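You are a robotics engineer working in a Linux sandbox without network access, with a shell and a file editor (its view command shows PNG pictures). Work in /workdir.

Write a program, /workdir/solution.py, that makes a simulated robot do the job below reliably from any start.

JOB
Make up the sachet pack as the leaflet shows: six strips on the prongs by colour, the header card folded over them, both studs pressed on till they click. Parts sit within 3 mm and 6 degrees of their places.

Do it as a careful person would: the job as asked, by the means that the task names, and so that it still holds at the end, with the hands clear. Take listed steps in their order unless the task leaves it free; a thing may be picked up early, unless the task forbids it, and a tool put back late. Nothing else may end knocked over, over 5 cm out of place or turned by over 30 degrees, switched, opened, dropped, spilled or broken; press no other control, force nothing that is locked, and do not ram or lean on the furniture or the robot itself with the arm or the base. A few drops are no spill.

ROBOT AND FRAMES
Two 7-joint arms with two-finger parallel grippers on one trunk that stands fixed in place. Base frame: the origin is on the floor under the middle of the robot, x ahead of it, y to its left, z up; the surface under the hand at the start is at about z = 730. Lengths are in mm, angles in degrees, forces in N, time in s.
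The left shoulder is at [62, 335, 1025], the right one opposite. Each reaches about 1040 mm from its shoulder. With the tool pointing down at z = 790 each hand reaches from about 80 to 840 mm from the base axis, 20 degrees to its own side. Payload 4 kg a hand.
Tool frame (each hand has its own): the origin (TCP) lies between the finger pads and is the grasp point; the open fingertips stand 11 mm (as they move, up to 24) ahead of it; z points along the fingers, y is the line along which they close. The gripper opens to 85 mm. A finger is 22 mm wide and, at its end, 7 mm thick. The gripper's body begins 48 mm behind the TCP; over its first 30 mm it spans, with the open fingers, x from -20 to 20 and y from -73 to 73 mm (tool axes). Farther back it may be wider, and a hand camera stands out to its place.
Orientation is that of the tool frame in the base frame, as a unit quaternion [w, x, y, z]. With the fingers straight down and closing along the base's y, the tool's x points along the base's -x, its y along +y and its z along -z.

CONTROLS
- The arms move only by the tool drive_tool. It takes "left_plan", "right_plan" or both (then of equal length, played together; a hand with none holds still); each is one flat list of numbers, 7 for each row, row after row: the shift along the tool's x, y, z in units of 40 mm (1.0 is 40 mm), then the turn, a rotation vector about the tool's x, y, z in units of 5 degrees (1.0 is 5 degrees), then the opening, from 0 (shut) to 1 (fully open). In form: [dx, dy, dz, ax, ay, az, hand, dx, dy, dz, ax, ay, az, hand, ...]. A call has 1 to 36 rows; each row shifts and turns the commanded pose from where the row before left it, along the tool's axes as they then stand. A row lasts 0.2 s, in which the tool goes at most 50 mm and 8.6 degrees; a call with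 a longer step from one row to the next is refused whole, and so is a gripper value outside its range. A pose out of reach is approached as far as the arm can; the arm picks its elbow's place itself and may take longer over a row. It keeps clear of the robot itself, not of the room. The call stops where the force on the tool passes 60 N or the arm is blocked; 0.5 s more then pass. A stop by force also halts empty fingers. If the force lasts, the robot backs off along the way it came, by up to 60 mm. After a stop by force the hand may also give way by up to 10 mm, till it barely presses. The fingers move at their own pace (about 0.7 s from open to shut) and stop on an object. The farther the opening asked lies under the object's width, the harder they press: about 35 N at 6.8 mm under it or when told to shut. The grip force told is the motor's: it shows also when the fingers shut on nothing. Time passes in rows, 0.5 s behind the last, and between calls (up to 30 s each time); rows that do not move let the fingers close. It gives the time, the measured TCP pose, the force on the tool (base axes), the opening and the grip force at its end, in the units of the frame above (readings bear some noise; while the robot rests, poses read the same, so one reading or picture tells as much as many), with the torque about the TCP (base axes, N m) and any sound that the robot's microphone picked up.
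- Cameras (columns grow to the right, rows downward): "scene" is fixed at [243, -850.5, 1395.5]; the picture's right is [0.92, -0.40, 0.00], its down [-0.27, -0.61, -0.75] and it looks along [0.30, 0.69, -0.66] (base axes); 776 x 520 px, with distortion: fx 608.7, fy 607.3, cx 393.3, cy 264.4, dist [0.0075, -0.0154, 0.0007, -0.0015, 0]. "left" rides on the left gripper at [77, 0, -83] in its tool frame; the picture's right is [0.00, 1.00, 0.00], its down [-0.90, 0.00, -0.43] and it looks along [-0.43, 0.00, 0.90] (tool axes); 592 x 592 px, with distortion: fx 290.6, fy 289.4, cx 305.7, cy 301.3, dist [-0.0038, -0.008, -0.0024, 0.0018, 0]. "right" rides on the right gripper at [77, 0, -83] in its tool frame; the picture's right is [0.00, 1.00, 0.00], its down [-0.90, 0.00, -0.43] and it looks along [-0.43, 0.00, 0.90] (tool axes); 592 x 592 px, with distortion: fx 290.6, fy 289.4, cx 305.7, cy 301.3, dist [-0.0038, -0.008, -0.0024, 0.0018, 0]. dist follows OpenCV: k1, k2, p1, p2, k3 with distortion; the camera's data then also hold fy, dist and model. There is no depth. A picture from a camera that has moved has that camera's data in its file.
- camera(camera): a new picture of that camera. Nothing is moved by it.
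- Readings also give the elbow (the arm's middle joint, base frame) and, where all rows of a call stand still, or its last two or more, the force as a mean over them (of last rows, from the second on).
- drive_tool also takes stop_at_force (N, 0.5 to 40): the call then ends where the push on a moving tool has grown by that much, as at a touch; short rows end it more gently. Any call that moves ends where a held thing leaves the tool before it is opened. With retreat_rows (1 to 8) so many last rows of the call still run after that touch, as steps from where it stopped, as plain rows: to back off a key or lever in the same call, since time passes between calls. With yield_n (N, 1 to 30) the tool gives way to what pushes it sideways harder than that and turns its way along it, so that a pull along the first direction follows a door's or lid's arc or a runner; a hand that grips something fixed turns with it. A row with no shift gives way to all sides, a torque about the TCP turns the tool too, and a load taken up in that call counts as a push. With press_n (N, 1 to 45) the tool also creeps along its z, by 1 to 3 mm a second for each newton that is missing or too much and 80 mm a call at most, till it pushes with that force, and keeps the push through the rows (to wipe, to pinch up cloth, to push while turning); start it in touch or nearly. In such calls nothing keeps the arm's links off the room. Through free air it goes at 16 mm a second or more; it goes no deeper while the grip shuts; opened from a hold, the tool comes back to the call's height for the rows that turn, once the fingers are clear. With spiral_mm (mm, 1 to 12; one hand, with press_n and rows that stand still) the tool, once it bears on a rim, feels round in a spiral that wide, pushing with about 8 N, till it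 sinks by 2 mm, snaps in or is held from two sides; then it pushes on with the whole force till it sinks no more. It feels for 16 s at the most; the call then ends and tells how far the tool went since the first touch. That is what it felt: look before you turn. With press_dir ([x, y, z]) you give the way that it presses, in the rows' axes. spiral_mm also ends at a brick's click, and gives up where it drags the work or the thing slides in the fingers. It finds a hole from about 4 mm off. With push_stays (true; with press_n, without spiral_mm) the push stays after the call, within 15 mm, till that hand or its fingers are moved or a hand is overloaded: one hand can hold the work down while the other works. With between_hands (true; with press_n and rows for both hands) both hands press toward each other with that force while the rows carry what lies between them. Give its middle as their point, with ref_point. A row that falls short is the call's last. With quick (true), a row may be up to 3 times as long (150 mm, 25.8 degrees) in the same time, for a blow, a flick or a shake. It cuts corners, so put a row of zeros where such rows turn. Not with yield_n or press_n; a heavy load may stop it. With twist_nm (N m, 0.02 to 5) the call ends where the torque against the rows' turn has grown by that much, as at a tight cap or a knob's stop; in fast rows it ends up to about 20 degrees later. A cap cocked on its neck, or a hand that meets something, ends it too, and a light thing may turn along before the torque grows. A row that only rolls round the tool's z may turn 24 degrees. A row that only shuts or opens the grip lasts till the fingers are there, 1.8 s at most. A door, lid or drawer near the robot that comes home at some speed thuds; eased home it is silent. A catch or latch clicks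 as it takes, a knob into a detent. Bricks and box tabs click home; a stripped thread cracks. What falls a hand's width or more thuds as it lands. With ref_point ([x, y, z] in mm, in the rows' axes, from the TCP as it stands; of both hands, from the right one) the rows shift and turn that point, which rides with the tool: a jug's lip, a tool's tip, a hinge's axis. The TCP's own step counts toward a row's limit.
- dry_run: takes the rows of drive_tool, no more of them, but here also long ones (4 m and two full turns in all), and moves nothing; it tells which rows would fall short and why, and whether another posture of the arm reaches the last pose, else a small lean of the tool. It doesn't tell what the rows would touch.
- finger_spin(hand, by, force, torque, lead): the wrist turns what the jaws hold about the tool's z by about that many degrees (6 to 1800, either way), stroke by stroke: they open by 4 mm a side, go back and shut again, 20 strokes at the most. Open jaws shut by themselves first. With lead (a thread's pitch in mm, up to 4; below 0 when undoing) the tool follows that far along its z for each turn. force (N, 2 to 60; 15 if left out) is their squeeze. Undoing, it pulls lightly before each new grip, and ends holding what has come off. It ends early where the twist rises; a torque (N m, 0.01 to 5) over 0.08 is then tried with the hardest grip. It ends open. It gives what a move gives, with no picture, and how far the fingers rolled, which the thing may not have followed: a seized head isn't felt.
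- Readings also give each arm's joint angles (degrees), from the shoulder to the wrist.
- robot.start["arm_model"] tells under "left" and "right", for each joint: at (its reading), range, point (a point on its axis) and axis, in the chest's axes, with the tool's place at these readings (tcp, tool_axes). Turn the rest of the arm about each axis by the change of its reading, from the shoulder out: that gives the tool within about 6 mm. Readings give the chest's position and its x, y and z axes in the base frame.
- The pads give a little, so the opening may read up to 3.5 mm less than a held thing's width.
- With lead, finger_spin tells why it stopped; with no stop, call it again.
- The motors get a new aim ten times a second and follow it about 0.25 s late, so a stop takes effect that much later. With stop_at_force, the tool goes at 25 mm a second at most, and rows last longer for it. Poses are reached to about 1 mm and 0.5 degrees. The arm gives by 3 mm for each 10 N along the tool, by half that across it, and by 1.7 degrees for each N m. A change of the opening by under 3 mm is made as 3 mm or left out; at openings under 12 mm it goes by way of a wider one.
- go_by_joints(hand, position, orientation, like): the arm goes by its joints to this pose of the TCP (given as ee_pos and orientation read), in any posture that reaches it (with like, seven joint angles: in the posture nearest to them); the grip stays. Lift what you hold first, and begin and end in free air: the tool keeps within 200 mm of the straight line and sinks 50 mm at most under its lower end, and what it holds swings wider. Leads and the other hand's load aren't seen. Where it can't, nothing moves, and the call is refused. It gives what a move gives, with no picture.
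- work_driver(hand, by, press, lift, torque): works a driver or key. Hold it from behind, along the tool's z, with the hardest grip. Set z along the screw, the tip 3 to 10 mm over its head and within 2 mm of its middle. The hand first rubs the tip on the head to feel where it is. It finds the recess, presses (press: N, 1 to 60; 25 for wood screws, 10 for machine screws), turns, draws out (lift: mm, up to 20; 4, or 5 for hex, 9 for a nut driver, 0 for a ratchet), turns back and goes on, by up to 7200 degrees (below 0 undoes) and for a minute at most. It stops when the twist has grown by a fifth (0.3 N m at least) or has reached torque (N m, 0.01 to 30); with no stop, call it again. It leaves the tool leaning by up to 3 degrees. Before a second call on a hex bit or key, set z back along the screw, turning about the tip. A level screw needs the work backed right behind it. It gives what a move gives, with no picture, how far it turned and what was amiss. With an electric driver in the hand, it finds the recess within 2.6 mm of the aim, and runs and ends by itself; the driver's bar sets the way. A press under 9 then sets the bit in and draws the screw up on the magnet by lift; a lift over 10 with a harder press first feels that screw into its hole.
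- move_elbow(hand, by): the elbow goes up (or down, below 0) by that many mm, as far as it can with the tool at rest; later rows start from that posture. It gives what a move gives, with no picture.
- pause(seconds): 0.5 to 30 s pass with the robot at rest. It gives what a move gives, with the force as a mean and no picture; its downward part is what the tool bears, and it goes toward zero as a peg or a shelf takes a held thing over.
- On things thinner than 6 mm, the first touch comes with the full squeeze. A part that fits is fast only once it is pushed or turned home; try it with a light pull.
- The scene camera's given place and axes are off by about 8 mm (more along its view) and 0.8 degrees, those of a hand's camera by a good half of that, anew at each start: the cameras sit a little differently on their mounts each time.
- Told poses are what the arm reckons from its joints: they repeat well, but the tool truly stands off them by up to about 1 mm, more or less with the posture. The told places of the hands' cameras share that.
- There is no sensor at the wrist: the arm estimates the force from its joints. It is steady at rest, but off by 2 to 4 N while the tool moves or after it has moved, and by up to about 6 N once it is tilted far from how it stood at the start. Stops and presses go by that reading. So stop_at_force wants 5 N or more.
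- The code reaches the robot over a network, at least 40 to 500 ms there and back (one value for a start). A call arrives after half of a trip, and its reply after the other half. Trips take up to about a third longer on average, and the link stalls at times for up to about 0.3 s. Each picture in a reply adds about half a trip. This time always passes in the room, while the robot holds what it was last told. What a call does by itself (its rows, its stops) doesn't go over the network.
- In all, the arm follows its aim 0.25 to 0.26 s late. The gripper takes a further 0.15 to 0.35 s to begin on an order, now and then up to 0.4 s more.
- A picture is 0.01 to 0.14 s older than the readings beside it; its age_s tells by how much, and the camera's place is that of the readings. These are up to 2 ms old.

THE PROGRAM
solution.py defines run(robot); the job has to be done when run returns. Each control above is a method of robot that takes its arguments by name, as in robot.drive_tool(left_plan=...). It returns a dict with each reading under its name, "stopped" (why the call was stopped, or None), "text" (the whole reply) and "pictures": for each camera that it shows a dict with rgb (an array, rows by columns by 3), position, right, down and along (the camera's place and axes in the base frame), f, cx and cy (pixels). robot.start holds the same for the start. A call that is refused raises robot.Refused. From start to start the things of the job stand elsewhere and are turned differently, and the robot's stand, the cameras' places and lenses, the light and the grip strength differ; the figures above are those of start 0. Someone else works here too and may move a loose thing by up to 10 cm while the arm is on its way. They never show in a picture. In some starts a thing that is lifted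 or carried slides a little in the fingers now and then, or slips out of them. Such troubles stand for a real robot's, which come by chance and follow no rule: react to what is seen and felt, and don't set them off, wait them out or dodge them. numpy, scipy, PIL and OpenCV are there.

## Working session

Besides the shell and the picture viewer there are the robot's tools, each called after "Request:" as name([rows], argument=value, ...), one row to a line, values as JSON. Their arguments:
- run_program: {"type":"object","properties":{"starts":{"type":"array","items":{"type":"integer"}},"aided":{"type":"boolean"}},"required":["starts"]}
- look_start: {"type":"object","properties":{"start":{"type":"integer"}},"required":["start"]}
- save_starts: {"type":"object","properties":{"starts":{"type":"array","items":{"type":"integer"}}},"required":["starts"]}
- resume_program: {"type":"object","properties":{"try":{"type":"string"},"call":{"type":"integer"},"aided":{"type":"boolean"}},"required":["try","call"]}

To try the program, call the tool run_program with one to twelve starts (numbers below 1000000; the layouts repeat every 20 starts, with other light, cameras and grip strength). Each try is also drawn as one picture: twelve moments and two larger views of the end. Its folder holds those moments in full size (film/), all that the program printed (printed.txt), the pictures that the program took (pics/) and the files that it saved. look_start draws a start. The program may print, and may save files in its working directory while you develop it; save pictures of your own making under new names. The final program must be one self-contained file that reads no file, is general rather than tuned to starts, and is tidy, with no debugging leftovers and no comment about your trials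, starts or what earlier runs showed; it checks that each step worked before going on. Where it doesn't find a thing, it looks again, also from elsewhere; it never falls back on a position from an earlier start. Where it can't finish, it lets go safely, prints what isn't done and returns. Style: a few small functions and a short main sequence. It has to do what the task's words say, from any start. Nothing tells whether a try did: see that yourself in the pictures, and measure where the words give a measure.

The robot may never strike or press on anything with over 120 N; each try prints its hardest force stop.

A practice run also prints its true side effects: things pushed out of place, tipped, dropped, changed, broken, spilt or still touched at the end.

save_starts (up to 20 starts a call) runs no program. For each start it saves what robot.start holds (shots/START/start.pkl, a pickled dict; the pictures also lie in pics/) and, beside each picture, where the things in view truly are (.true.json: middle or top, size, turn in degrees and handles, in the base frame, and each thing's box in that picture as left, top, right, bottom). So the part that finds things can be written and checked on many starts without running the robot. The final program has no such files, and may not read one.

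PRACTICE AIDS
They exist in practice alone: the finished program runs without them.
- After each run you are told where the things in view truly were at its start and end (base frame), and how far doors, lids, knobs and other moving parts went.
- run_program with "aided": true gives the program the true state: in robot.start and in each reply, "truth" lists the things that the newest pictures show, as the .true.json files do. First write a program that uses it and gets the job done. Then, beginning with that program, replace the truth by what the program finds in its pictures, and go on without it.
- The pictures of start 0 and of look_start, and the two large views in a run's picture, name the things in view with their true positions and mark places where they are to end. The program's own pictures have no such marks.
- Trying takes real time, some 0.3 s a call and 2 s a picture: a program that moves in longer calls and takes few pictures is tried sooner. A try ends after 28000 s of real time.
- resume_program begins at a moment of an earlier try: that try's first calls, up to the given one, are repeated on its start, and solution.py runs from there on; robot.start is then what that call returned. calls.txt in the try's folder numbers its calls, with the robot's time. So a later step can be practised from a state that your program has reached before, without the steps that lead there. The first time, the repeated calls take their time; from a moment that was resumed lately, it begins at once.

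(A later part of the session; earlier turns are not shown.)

```bash
cd /workdir; sed -n 536,745p solution.py; sed -n 860,1067p solution.py
```

```text
def find_strip(job, colour, side):
    """The loose strip of that colour that lies best for the prong on that side."""
    hung, strips, views = [next_place(job, -side)] * (job.hung[-side] > job.hung[side]), [], []
    for view in job.views(STRIP_LOOKOUTS):
        views.append(view)
        for strip in strips_in(view, job.place(-70, 0, -4), (190, 430), range(0, 360, 5), colour):
            if all(apart(strip, other) > 15 for other in hung + strips + job.false_strips):
                strips.append(strip)
        if len(hung + strips) >= 2:
            break
    else:
        stray, job.false_strips = find_stray(job, views, colour, hung + strips), []
        if stray is not None:
            tip_over(job, stray)
            raise Miss(f'a {colour} strip does not lie flat')
    expect(strips, f'a {colour} strip was not found')
    return min(strips, key=lambda strip: abs(within(job.card, strip)[1] - 130 * side))


def strip_grip(job, strip):
    """The grip on the strip's first sachet that gets the most of both edges between the fingertips, or None."""
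    best, most = None, 2
    for x, lean in product((-34, -28, -38, -22, -16), (1, 0.5, 0)):
        grip = join(np.r_[at(strip, (x, 0, 0)), strip[3], strip[4:] * lean], pose(z=16))
        grip[2] += max(0, *(CARD_Z + 1 + ground(job, grip, FINGERTIPS) - at(grip, FINGERTIPS)[:, 2]))
        depth = 23 + at(within(grip, strip), [(x, 15, 2), (x, -15, 2)])[:, 2].min()
        if depth > most:
            best, most = grip, depth + 1 if depth < 5 else np.inf
    return best


def approach_strip(job, strip, colour):
    """Brings the open fingers round the strip's first sachet. Gives the strip's pose and whether they got there."""
    hand = job.right
    hand.travel(join(pose(*strip[:4]), pose(-10, 0, 86)), CARD_Z + CLEAR, opening=42)
    for lift, size in (18, 25), (0, 8):
        view = job.look()
        found = [other for other in strips_in(view, strip, (size, size), range(-20, 21, 5), colour)
                 if abs(within(strip, other)[1]) < 22]
        job.false_strips = [] if found else job.false_strips + [strip]
        expect(found, 'the strip is no longer where it was')
        strip = settled(job, view, found[0])
        grip = strip_grip(job, strip)
        if grip is None or hand.land(join(grip, pose(z=lift))) > 3.5:
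            return strip, False
    return strip, True


def way_out(strip):
    """The poses through which a hemmed-in strip can slide to a freer place, all in the card's frame."""
    x, y, _, yaw = strip[:4]
    if abs(y) > 40:
        lane, yaw = LANES[abs(LANES - y).argmin()], yaw - np.clip(yaw, -15, 15)
        return [pose(x, lane, 0, yaw), pose(48 if abs(x - 48) > 8 else 70, lane, 0, yaw)]
    if abs(y) < MIDDLE:
        return [pose(-68, y, 0, yaw)] * int(x > -58)
    caught_on_prong = np.hypot(x - PRONG_X, abs(y) - PRONG_Y) < 7
    return [] if caught_on_prong else [join(pose(x, y, 0, yaw), pose(-25))]


def drag_strip(job, strip, way):
    """Slides the strip through these poses with a fingertip on its second sachet."""
    hand, start = job.right, join(pose(*strip[:2], CARD_Z, strip[3]), pose(-68))
    hand.travel(start + pose(z=60), CARD_Z + 60)
    hand.grip(0)
    hand.feel(start + pose(z=BOARD + 24), step=4, force=5)
    height = hand.now()[2] - CARD_Z
    hand.press(7, *[join(job.place(*spot), pose(-68, 0, height)) for spot in way])


def pull_out(job, strip):
    """Takes a strip where it sticks out behind the stacks, and lays it beside the pack."""
    hand, (x, y, _, yaw) = job.right, strip[:4]
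    held, spot = pose(z=-22, yaw=180), job.place(-195, 84 if y > 0 else -84, BOARD + 2, 180)
    grip = job.place(-212, y - (212 + x) * np.tan(np.radians(np.clip(yaw, -30, 30))), BOARD + 24, yaw)
    hand.travel(grip + pose(z=35), CARD_Z + CLEAR, opening=60)
    hand.land(grip)
    hand.grip(27)
    expect(hand.holds(), 'the fingers did not get the strip')
    carry_strip(job, held, spot)
    lower_strip(job, held, spot)


def free_strip(job, strip):
    """Brings a strip that the fingers cannot get round to where they can."""
    local = within(job.card, strip)
    in_gap, way = abs(local[1]) < MIDDLE, way_out(local)
    if in_gap and abs(local[5]) > 12:
        tip_over(job, join(pose(*strip[:2], CARD_Z, strip[3]), pose(-88)), 36, 30)
    else:
        if way:
            drag_strip(job, strip, way)
        if in_gap:
            pull_out(job, way[-1] if way else local)
    if in_gap:
        check_stacks(job)


def pick_strip(job, strip, colour):
    """Takes the strip by the edges of its first sachet. Gives its pose in the hand and the camera's bias."""
    hand = job.right
    strip, round_it = approach_strip(job, strip, colour)
    if round_it:
        hand.grip(32)
        hand.grip(27)
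        view = job.look()
        seen = fit(view, STRIP, strip, STRIP_PLAY)
        if hand.holds(STRIP_WIDTH) and match(view, STRIP, seen) > 0.5:
            strip = settled(job, view, seen)
            return within(hand.now(), strip), within(seen, strip)
        hand.grip(38)
    free_strip(job, strip)
    raise Miss('the fingers did not get the strip')


def held_strip(job, held, bias):
    """The strip's pose in the hand as it is seen now, for it may have slid."""
    view, hand = job.look(), job.right.now()
    guesses = [join(hand, held)] + search(view, STRIP_SIGNS, join(hand, held), (15, 5), (-5, 0, 5))[:2]
    fits = [fit_strip(view, guess, pose(4, 1, 4, 3, 8, 3)) for guess in guesses]
    seen = max(fits, key=lambda seen: match(view, STRIP, seen) + 0.1 * (seen is fits[0]))
    return within(hand, join(seen, bias)) if match(view, STRIP, seen) > 0.62 else held


def carry_strip(job, held, spot):
    """Lifts the strip clear and lays its free end down toward the spot."""
    hand, lifted = job.right, job.right.now()
    lifted[2] = CARD_Z + CARRY
    down = [join(join(spot, pose(x, 0, z)), inverse(held)) for x, z in ((-72, 113), (-33, 82), (-12, 50), (0, 30))]
    for way, step in ([lifted], 25), ([np.r_[down[0][:2], lifted[2], down[0][3:]]], 25), (down, 15):
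        hand.go(*way, step=step)
        expect(hand.holds(), 'the strip slipped out of the fingers')


def lower_strip(job, held, spot):
    """Lowers the strip straight onto the spot till the fingertips are just over it, and lets go."""
    hand, goal = job.right, join(spot, inverse(held))
    hand.settle(goal + pose(z=27))
    goal[2] = max(goal[2] + 1.5, spot[2] + 21.5)
    hand.feel(goal, step=4, force=6)
    hand.grip(38)


def look_at_prongs(job):
    view = next(job.views([OVER_CARD], opening=85))
    follow_card(job, view)
    return view


def on_prong(view, spot, colour, askew):
    strip = fit(view, STRIP, spot, pose(3, 3, 0, 3), (5, 3, 1.5, 1))
    off = within(spot, strip)
    return (match(view, STRIP, strip) > 0.6 and colour_of(view, strip) == colour
            and np.linalg.norm(off[:2]) < 2.4 and abs(off[3]) < askew)


def hang_strip(job):
    """Hangs the next strip on the prong that has fewer."""
    side = min(job.hung, key=job.hung.get)
    colour = COLOURS[job.hung[side]]
    strip = find_strip(job, colour, side)
    if apart(strip, next_place(job, side)) > 8 or not on_prong(look_at_prongs(job), next_place(job, side), colour, 7):
        held, bias = pick_strip(job, strip, colour)
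        carry_strip(job, held, next_place(job, side))
        lower_strip(job, held_strip(job, held, bias), next_place(job, side))
        expect(on_prong(look_at_prongs(job), next_place(job, side), colour, 7), 'the strip is not on its prong')
    job.hung[side] += 1


def straighten(job):
    """Shuts the fingers on the edges of each stack, which brings its strips into line."""
    hand, first = job.right, -38 if job.folded else -12
    for side in filter(job.hung.get, job.hung):
        way = [job.place(x, side * 33, z) for x, z in ((first, 50), (first, 24), (-38, 23))]
        hand.travel(way[0], CARD_Z + 60, opening=60)
        expect(hand.feel(*way[1:]) < 3, 'the fingers did not get round the strips')
        hand.grip(45)
        hand.go(job.place(-38, side * PRONG_Y, 22), step=3)
        hand.grip(27)
        in_line = hand.holds(STRIP_WIDTH)
        hand.grip(hand.read('opening') + 10)
        expect(in_line, 'the strips did not come into line')


def check_stacks(job):
    """Lines up the stacks. A top strip that then does not lie right counts as loose again."""
    try:
        straighten(job)
    finally:
        view = look_at_prongs(job)
        for side in filter(job.hung.get, job.hung):
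            job.hung[side] -= not on_prong(view, next_place(job, side) - pose(z=4), COLOURS[job.hung[side] - 1], 3)


def hang_pair(job, colour):
    """Fills both prongs up to the strips of that colour."""
    count = COLOURS.index(colour) + 1
    while min(job.hung.values()) < count:
        insist(hang_strip, job)
    check_stacks(job)
    expect(min(job.hung.values()) == count, 'a strip is not in its place')


# ---------------------------------------------------------------- the fold

LAG = 1.2                         # a finger that slides the flap gets this far ahead of it
DOWN_AND_IN = 0, -0.3, -1         # pressing so, the leaning finger doesn't tip the card over its edge


def stud_at(view, stud):
    green, blue = cv2.split(tint(view.patch(stud, 4, 4, 1)[1]))
    return np.quantile(blue, 0.25) > 0.08 and np.quantile(green, 0.75) < 0.25


def find_studs(job, lookouts, count, wanted=lambda job, stud: True):
    """Looks from one place after another till it has seen that many loose studs of the wanted kind."""
    def doubts(stud):
        return sum(apart(stud, spot) < 10 for spot in job.false_studs)

    job.loose_studs, spots = [], []
    for view in job.views(lookouts, opening=85):
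        for stud in studs_in(job, view, job.place(-57, 0, STUD_SEAT), (192, 430)):
            may_be_glare = ground(job, stud) == STACK_Z and all(apart(stud, spot) > 4 for spot in spots)
            spots.append(stud)
            if not may_be_glare and doubts(stud) < 4 and all(apart(stud, other) > 10 for other in job.loose_studs):
                job.loose_studs.append(stud)
        studs = sorted((stud for stud in job.loose_studs if wanted(job, stud)), key=doubts)
        if len(studs) >= count and not doubts(studs[count - 1]):
            break
    return studs


def expect_stud(job, stud, is_there):
    """Leaves a stud that a closer look doesn't show; the next search will doubt that spot."""
    if not is_there:
        job.false_studs.append(stud)
        raise Miss('the stud is no longer where it was')


def finger_room(job, stud, yaw):
    """How far the fingers stay from everything else when they come down on the stud at that yaw."""
    fingers = [(x, y, 0) for x in (-11, 0, 11) for y in (-24, -14, 14, 24)]
    points = at(within(job.card, pose(*stud[:3], job.card[3] + yaw)), fingers)[:, None, :2]
    others = [other for other in job.loose_studs + [seat(job, LEFT), seat(job, RIGHT)] if apart(other, stud) > 8]
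    boxes = np.array([*obstacles(job), *[(*within(job.card, other)[:2], 8, 8, other[2] - CARD_Z) for other in others]])
    boxes = boxes[boxes[:, 4] > ground(job, stud) + 1]
    return (abs(points - boxes[:, :2]) - boxes[:, 2:4]).max(2).min()


def is_upright(view, stud):
    """Whether the stud, seen from straight above, shows its round top rather than its square side or its hole."""
    top = view.patch(stud, 4, 4, 1)[1].mean(2)
    return match(view, STUD, stud) > 0.8 and top.min() > 0.55 * np.median(top)


def pick_stud(job, stud):
    """Takes the stud by its sides. Gives its pose in the hand."""
    hand, (x, y) = job.right, within(job.card, stud)[:2]
    view = next(job.views([(min(x + CAMERA_X, 135), y, 75)], opening=28))
    found = studs_in(job, view, stud, (35, 35))
    expect_stud(job, stud, found)
    stud = min(found, key=lambda other: apart(other, stud))
    upright = is_upright(view, stud)
    yaws = 0 if upright else TIPPING[0], 0, -20, 20, -45, 45, -70, -90, -110
    stud[3] = job.card[3] + max(yaws, key=lambda yaw: min(finger_room(job, stud, yaw), 3))
    hand.travel(stud + pose(z=STUD_GRIP + 18), CARD_Z + 75)
    expect_stud(job, stud, stud_at(job.look(), stud))
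    expect(hand.feel(stud + pose(z=STUD_GRIP)) < 2.5, 'something is in the way of the fingers')
    hand.grip(0)
    expect(hand.holds(), 'the fingers did not get the stud')
    if not upright:
        by_its_ends = hand.read('opening') < STUD_WIDTH - 1.2
        put_stud_aside(job, *(0, 0) if by_its_ends else TIPPING)
        raise Miss('a stud does not stand upright')
    return within(hand.now(), stud) * [1, 0, 1, 0, 0, 0]


def free_spot(job):
    """A place for a stud on the board, to the right of the card."""
    return max((job.place(60, y, BOARD) for y in (-110, -150, -190)),
               key=lambda spot: min([40] + [apart(spot, stud) for stud in job.loose_studs]))


def put_stud_aside(job, yaw=0, pitch=0):
    middle = join(free_spot(job), pose(0, 0, 10 if pitch else 5, yaw, pitch))
    goal = join(middle, pose(z=STUD_GRIP + 4.5))
    job.right.travel(goal + pose(z=13), CARD_Z + 67)
    job.right.feel(goal, step=3, force=6)
    job.right.grip(24)


def press_stud(job, held, side):
    """Presses the held stud on the prong till it clicks."""
    hand = job.right
    hand.travel(join(seat(job, side) + pose(z=24), inverse(held)), CARD_Z + 67)
    expect(hand.holds(STUD_WIDTH), 'the stud slipped out of the fingers')
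    view = job.look()
    seen = fit(view, HELD_STUD, join(hand.now(), held), pose(3, 1))
    shift, held = within(hand.now(), seen) - held, within(hand.now(), seen)
    expect(match(view, HELD_STUD, seen) > 0.6 and abs(shift[0] + 0.5) < 1.7, 'the stud has shifted in the fingers')
    hand.settle(join(seat(job, side) + pose(z=10), inverse(held)))
    hand.feel(join(seat(job, side) + pose(z=2), inverse(held)), step=2)
    for search_width in {}, {'spiral_mm': 4}:
        if 'snap' not in job.reading['text']:
            hand.press(20, **search_width)
    expect('snap' in job.reading['text'], 'the stud did not click')
    job.fastened.append(side)
    hand.grip(26)


def fasten(job, stud, side):
    held = pick_stud(job, stud)
    try:
        press_stud(job, held, side)
    finally:
        if job.right.holds():
            put_stud_aside(job)


def in_reach(job, stud):
    """Whether the right hand can get at the stud while the left one is on the flap."""
    return within(job.card, stud)[1] < -10


def arrange_studs(job):
    """Sees to it that no stud is in the left finger's way and that one is in reach."""
    for _ in range(3):
        studs = find_studs(job, STUD_LOOKOUTS, 2)
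        expect(studs, 'no stud was found')
        in_the_way = [stud for stud in studs if all(abs(within(job.card, stud)[:2] - (63, 45)) < (23, 28))]
        if not in_the_way and any(in_reach(job, stud) for stud in studs):
            return
        pick_stud(job, (in_the_way or studs)[0])
        put_stud_aside(job)
    raise Miss('the studs could not be moved out of the way')


def first_stud(job):
    for stud in find_studs(job, RIGHT_LOOKOUTS, 1, in_reach)[:1]:
        fasten(job, stud, RIGHT)


def close_card(job):
    """Folds the card and pins the flap with the first stud before it can spring back."""
    insist(arrange_studs, job)
    try:
        fold(job)
        insist(first_stud, job)
    finally:
        leave_flap(job)
        job.folded = bool(job.fastened)
    expect(job.fastened, 'no stud was in reach')


def second_stud(job):
    measure_pack(job)
    studs = find_studs(job, STUD_LOOKOUTS, 1)
    expect(studs, 'the second stud was not found')
    fasten(job, studs[0], LEFT)


def check_pack(job):
    """Sees that the flap lies right over the card's back and that both studs are on."""
    for _ in range(5):
        lead = measure_pack(job)
        if abs(lead - 0.2) < 0.7:
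            break
        nudge_flap(job, 0.2 - lead - 0.5 * np.sign(lead))
    expect(abs(measure_pack(job)) < 3, 'the flap is not in its place')
    view = job.look()
    expect(all(stud_at(view, seat(job, side)) for side in (LEFT, RIGHT)), 'a stud is not on its prong')


# ---------------------------------------------------------------- the job

def let_go(job):
    """Sets down what the right hand may hold, and takes that hand away."""
    hand = job.right
    for _ in range(3):
        with suppress(Miss, job.robot.Refused):
            if hand.holds():
                hand.feel(pose(*hand.now()[:2], CARD_Z + BOARD + 25, hand.now()[3]))
                hand.grip(hand.read('opening') + 10)
            return unwind(job)


def insist(step, job, *details):
    """Does a step, and starts it afresh when it goes wrong."""
    for _ in range(TRIES):
        try:
            return step(job, *details)
        except Miss as miss:
            reason = miss
            let_go(job)
    raise Trouble(reason)


def get_ready(job):
    job.left.go(LEFT_REST)
    unwind(job)
    find_card(job)


def run(robot):
    job = Job(robot)
    steps = [('finding the card', get_ready), *[(f'the {colour} strips', hang_pair, colour) for colour in COLOURS],
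             ('the fold with the first stud', close_card), ('the second stud', second_stud),
             ('lining up the strips', straighten), ('the last check', check_pack)]
    try:
        while steps:
            _, step, *details = steps[0]
            insist(step, job, *details)
            del steps[0]
    except (Trouble, robot.Refused) as trouble:
        print(f'Stopped, as {trouble}. Not done:', ', '.join(step[0] for step in steps))
    let_go(job)
```

```bash
cd /workdir; sed -n 212,275p runs/051_start600/calls.txt | tr '\n' ';'; echo; ls runs/051_start600/pics | grep png | tr '\n' ' '; echo; sed -n 26,60p runs/051_start613/calls.txt | tr '\n' ';'; echo;  ls runs/051_start613/pics | grep png | tr '\n' ' '
```

```text
212 312.4 s drive_tool;213 314.0 s drive_tool;214 314.1 s camera;215 315.8 s drive_tool;216 316.8 s drive_tool;217 316.9 s camera;218 318.8 s drive_tool;219 318.9 s camera;220 321.2 s drive_tool;221 321.3 s camera;222 322.8 s drive_tool;223 322.9 s camera;224 324.2 s drive_tool;225 326.8 s drive_tool;226 327.7 s go_by_joints;227 329.9 s drive_tool;228 330.0 s camera;229 332.1 s drive_tool;230 332.2 s camera;231 333.7 s drive_tool;232 333.8 s camera;233 335.4 s drive_tool;234 336.6 s drive_tool;235 337.8 s drive_tool;236 340.4 s drive_tool;237 340.5 s camera;238 341.8 s drive_tool;239 343.2 s drive_tool;240 344.4 s drive_tool;241 346.5 s drive_tool;242 347.7 s drive_tool;243 348.5 s drive_tool;244 352.4 s drive_tool;245 353.6 s drive_tool;246 355.1 s drive_tool;247 355.2 s camera;248 356.8 s drive_tool;249 356.9 s camera;250 359.1 s drive_tool;251 359.2 s camera;252 360.9 s drive_tool;253 361.0 s camera;254 362.5 s drive_tool;255 363.7 s drive_tool;256 365.0 s drive_tool;257 366.3 s drive_tool;258 368.5 s drive_tool;259 369.3 s go_by_joints;260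 371.5 s drive_tool;261 371.6 s camera;262 373.1 s drive_tool;263 373.2 s camera;264 375.5 s drive_tool;265 375.6 s camera;266 377.1 s drive_tool;267 377.2 s camera;268 378.6 s drive_tool;269 379.9 s drive_tool;270 381.1 s drive_tool;271 383.1 s drive_tool;272 383.2 s camera;273 384.4 s drive_tool;274 385.8 s drive_tool;275 387.1 s drive_tool;
000_left.png 000_right.png 000_scene.png 006_right.png 008_right.png 011_right.png 014_right.png 018_right.png 022_right.png 025_right.png 029_right.png 032_right.png 035_right.png 037_right.png 042_right.png 047_right.png 056_right.png 058_right.png 061_right.png 063_right.png 068_right.png 073_right.png 079_right.png 099_right.png 101_right.png 104_right.png 106_right.png 111_right.png 116_right.png 121_right.png 124_right.png 126_right.png 128_right.png 133_right.png 138_right.png 143_right.png 161_right.png 164_right.png 166_right.png 168_right.png 173_right.png 177_right.png 185_right.png 187_right.png 189_right.png 191_right.png 196_right.png 200_right.png 209_right.png 226_right.png 229_right.png 249_right.png 252_right.png 254_right.png 256_right.png 258_right.png 263_right.png 266_right.png 268_right.png 273_right.png 284_right.png 286_right.png 288_right.png 290_right.png 299_right.png 301_right.png 303_right.png 305_right.png 310_right.png 333_right.png 335_right.png 337_right.png 
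26 30.4 s drive_tool;27 30.5 s camera;28 34.2 s drive_tool;29 34.3 s camera;30 37.4 s drive_tool;31 37.4 s camera;32 39.0 s drive_tool;33 40.2 s drive_tool;34 41.4 s drive_tool;35 41.4 s camera;36 43.3 s drive_tool;37 44.8 s drive_tool;38 46.6 s drive_tool;39 47.4 s go_by_joints;40 48.5 s drive_tool;41 48.6 s camera;42 52.1 s drive_tool;43 52.2 s camera;44 55.7 s drive_tool;45 55.8 s camera;46 57.5 s drive_tool;47 58.7 s drive_tool;48 59.8 s drive_tool;49 59.9 s camera;50 61.7 s drive_tool;51 63.4 s drive_tool;52 66.1 s drive_tool;53 66.2 s camera;54 67.6 s drive_tool;55 68.4 s drive_tool;56 69.2 s drive_tool;57 71.3 s drive_tool;58 72.5 s drive_tool;59 73.7 s drive_tool;60 75.0 s drive_tool;
000_left.png 000_right.png 000_scene.png 006_right.png 008_right.png 010_right.png 014_right.png 018_right.png 021_right.png 025_right.png 028_right.png 032_right.png 035_right.png 037_right.png 042_right.png 049_right.png 052_right.png 054_right.png 059_right.png 064_right.png 074_right.png 076_right.png 079_right.png 081_right.png 086_right.png 091_right.png 098_right.png 118_right.png 120_right.png 122_right.png 125_right.png 129_right.png 134_right.png 140_right.png 142_right.png 144_right.png 147_right.png 151_right.png 156_right.png 162_right.png 180_right.png 182_right.png 184_right.png 187_right.png 191_right.png 195_right.png 201_right.png 203_right.png 205_right.png 208_right.png 212_right.png 216_right.png 223_right.png 240_right.png 243_right.png 263_right.png 266_right.png 268_right.png 270_right.png 272_right.png 277_right.png 288_right.png 290_right.png 292_right.png 294_right.png 300_right.png 323_right.png 325_right.png 326_right.png 
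```

```bash
cd /workdir; python - <<'E'
from PIL import Image, ImageDraw
def sheet(s,ids,out):
    ims=[Image.open(f'runs/051_start{s}/pics/{i:03d}_right.png').convert('RGB') for i in ids]
    W=400;n=4;r=(len(ims)+n-1)//n
    S=Image.new('RGB',(W*n,W*r))
    for k,(i,im) in enumerate(zip(ids,ims)):
        im=im.resize((W,W));ImageDraw.Draw(im).text((5,5),f'{s} {i}',fill=(255,255,0));S.paste(im,(k%n*W,k//n*W))
    S.save(out)
sheet(600,[249,252,254,256,258,263,266,268,273,284,286,288,290,299,301,303],'/tmp/s600.png')
sheet(613,[32,35,37,42,49,52,54,59],'/tmp/s613.png')
E
```

```text
(no output)
```

View /tmp/s600.png

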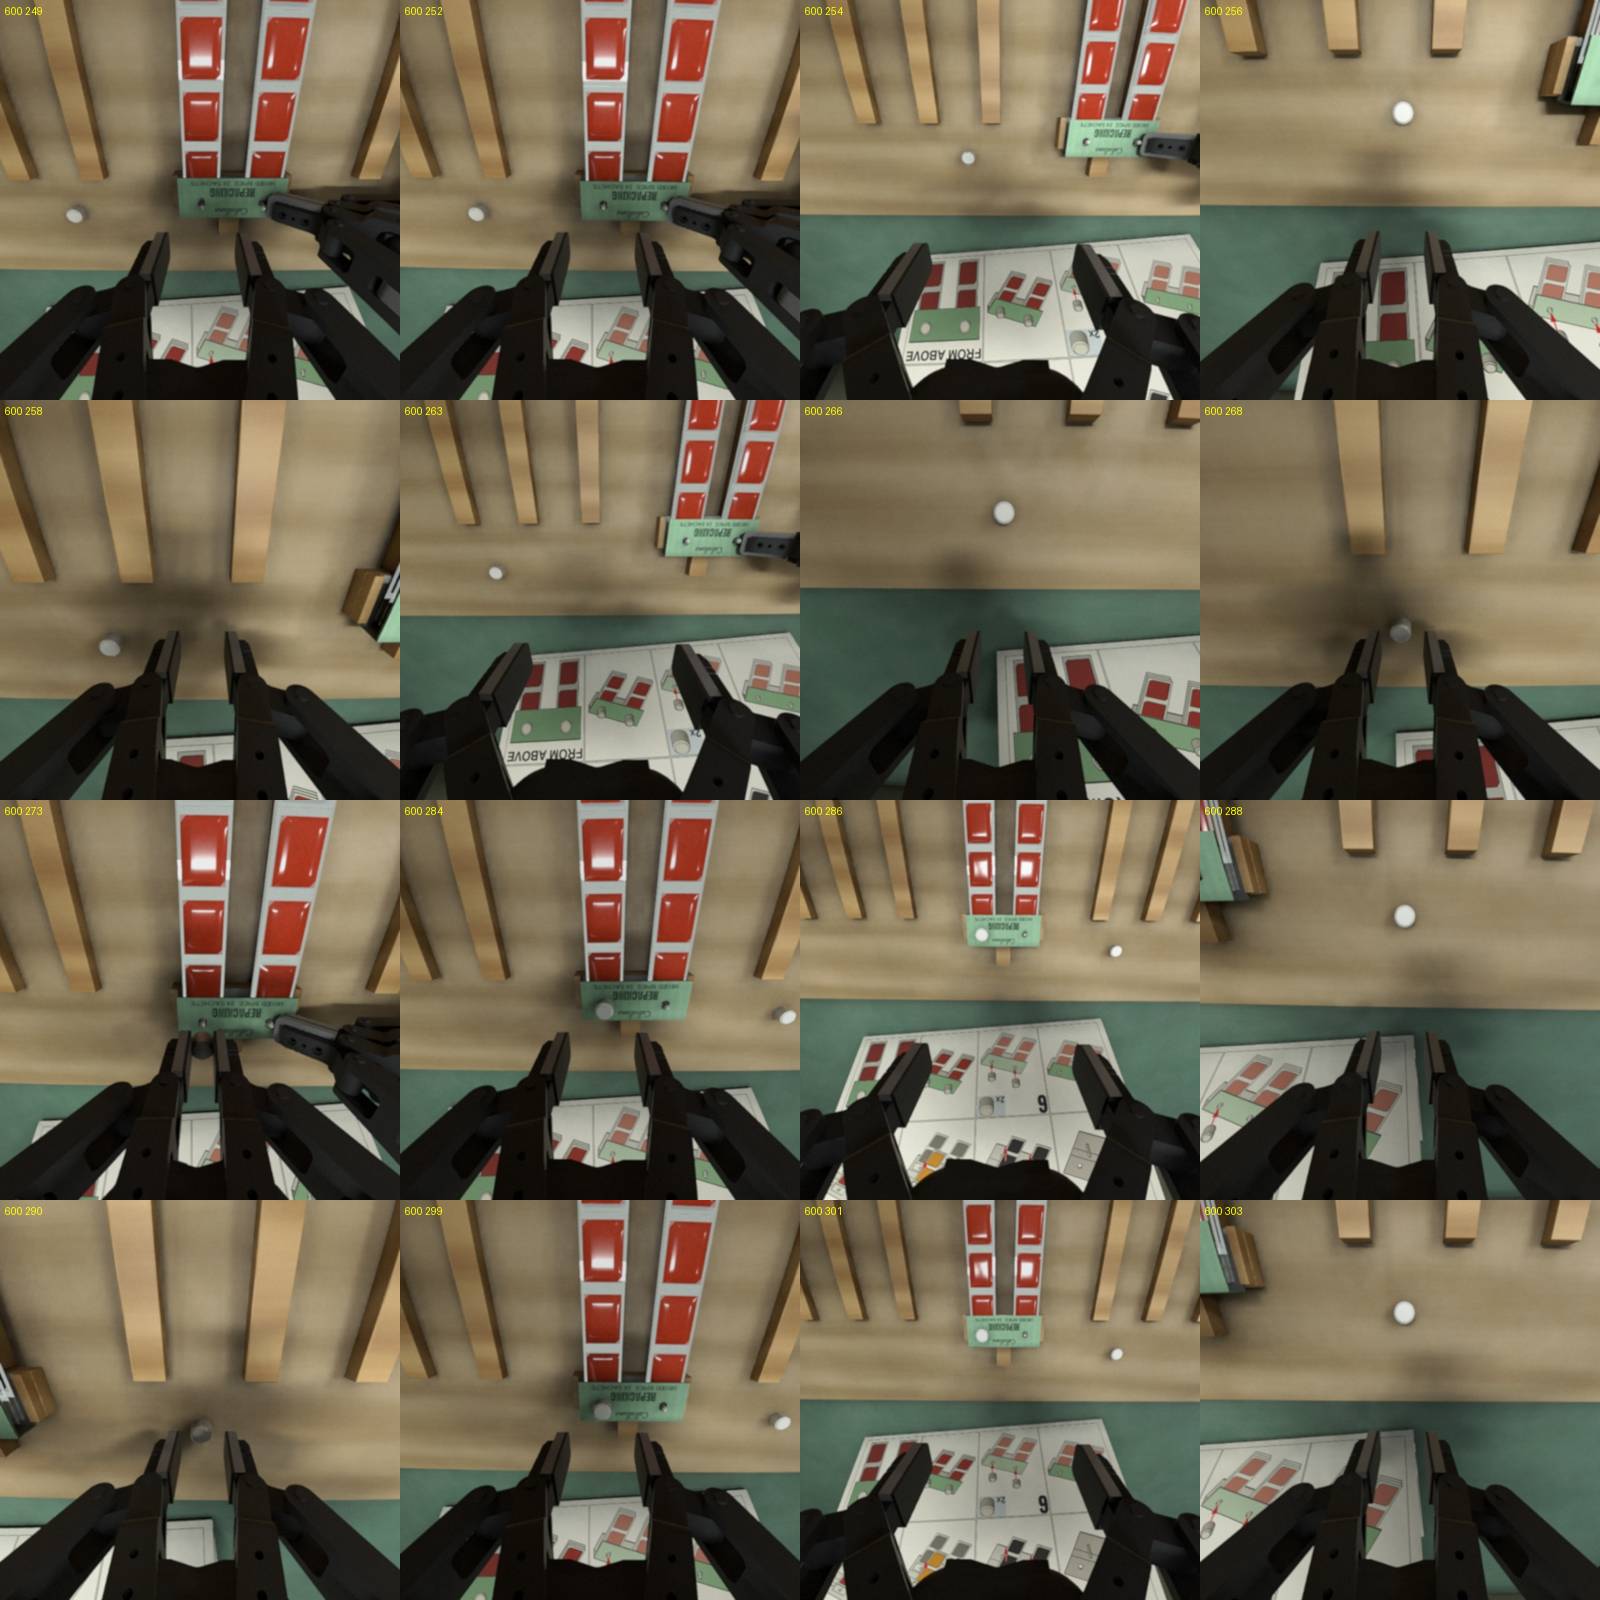

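View /tmp/s613.png

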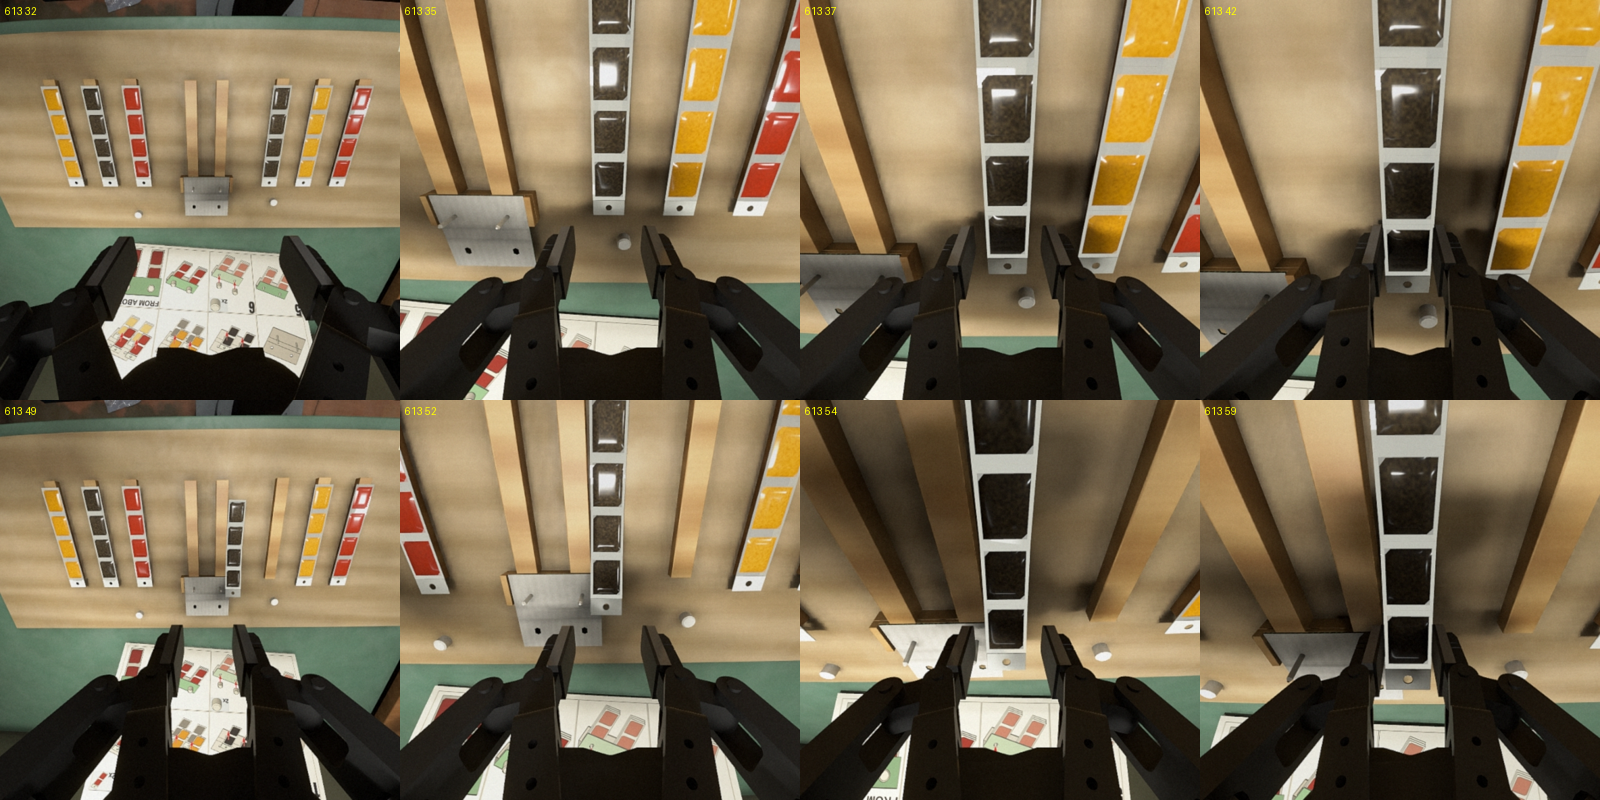

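View /workdir/runs/051_start613/film.png

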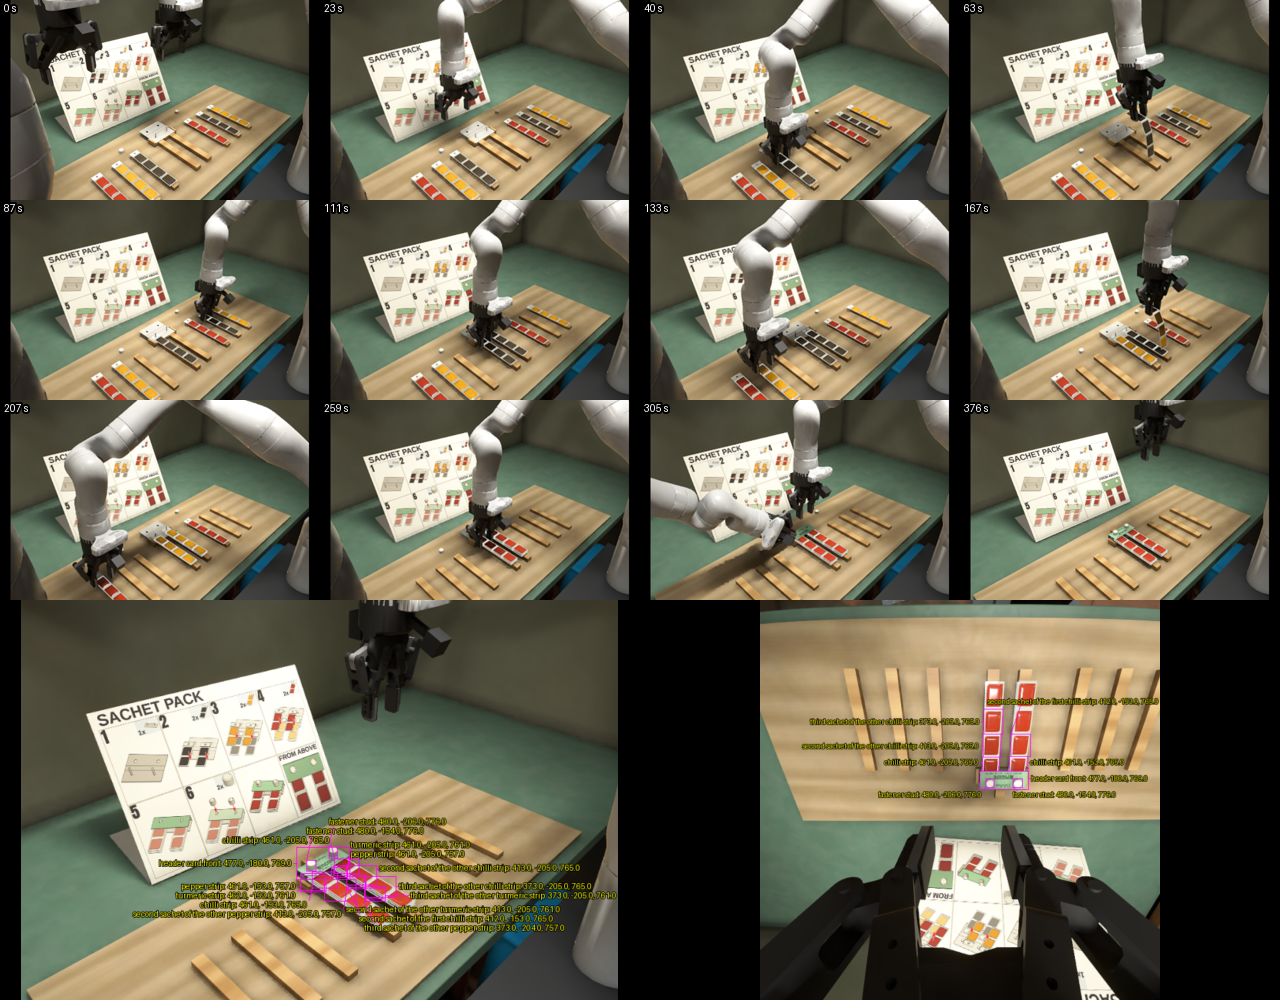

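```bash
cd /workdir; ls runs/051_start613/film; python - <<'E'
from PIL import Image, ImageDraw
import glob
starts=[600,601,602,603,604,605,606,607,608,609,612,613]
S=Image.new('RGB',(1600,1200))
for k,s in enumerate(starts):
    f=sorted(glob.glob(f'runs/051_start{s}/pics/*_right.png'))[-1]
    im=Image.open(f).convert('RGB').crop((100,0,500,400));ImageDraw.Draw(im).text((5,5),str(s),fill=(255,255,0));S.paste(im,(k%4*400,k//4*400))
S.save('/tmp/ends.png')
E
python -m py_compile solution.py && echo ok; grep -n -E "open\(|truth|pickle|np\.load|imwrite|print\(" solution.py
```

```text
00_0s.png
01_23s.png
02_40s.png
03_63s.png
04_87s.png
05_111s.png
06_133s.png
07_167s.png
08_207s.png
09_259s.png
10_305s.png
11_376s.png
ok
1066:        print(f'Stopped, as {trouble}. Not done:', ', '.join(step[0] for step in steps))
```

View /tmp/ends.png

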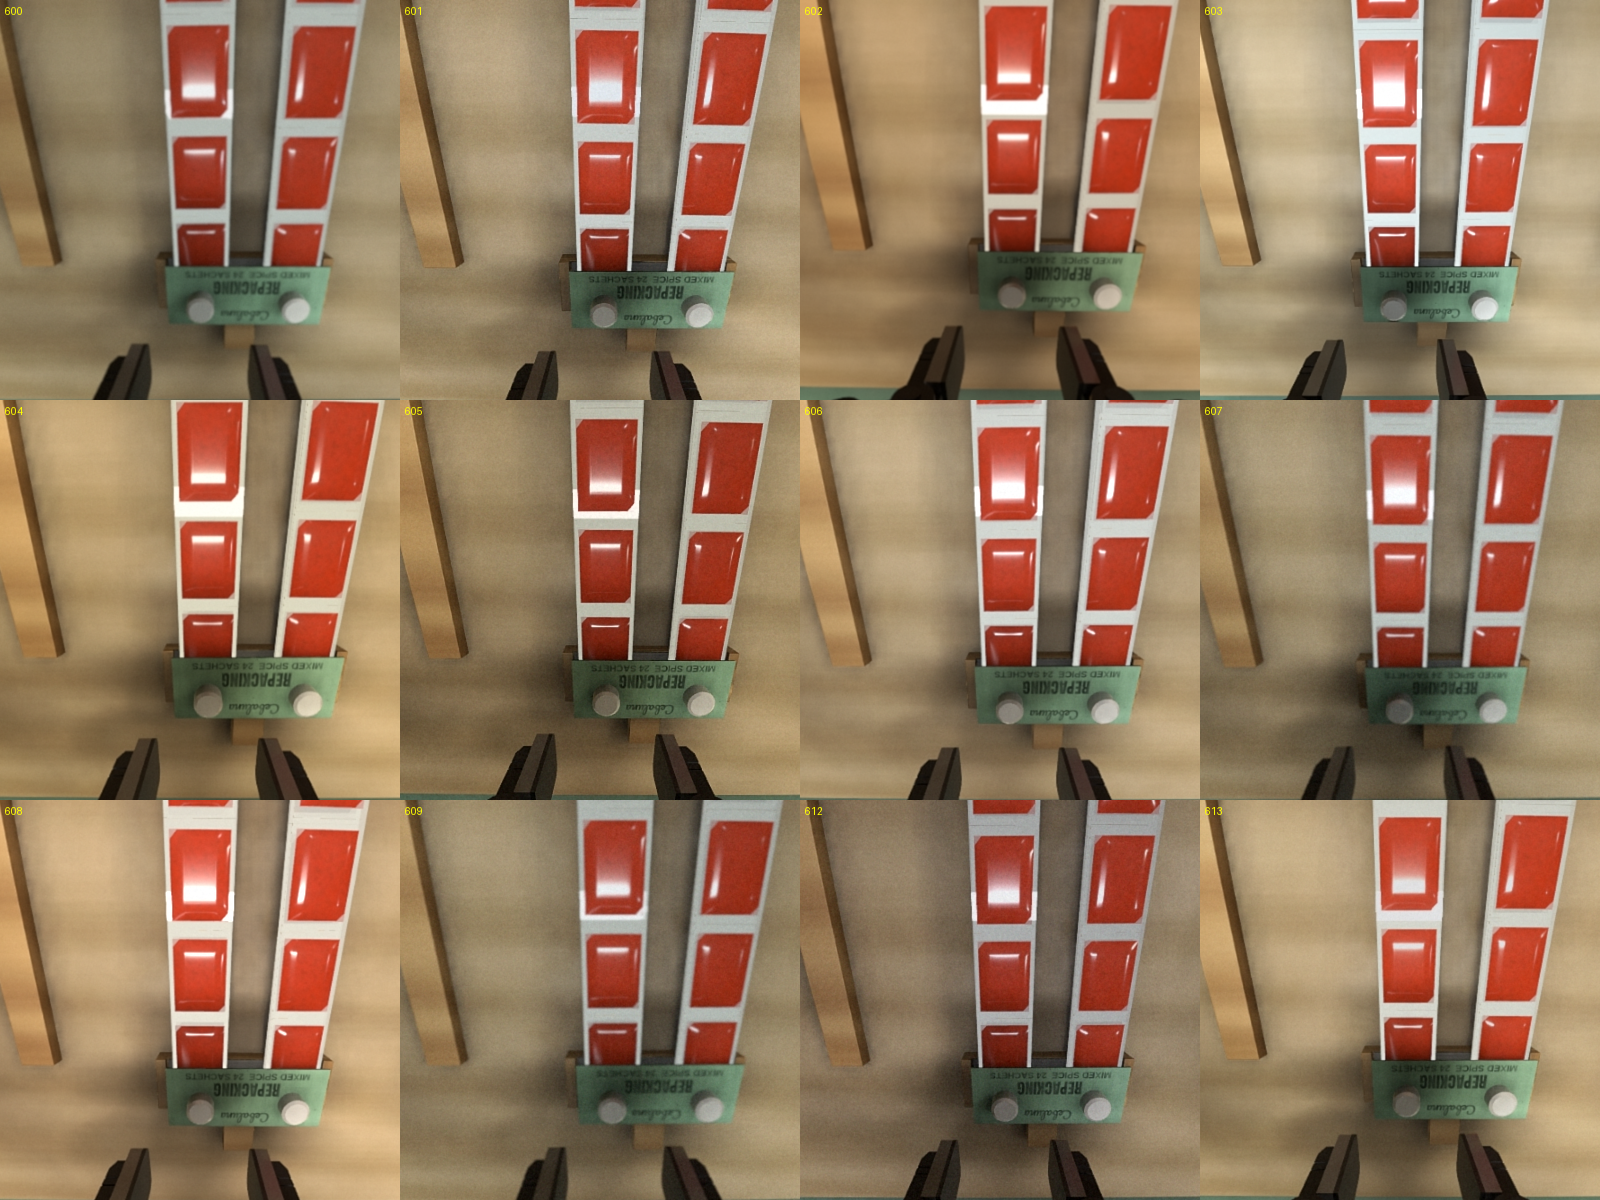

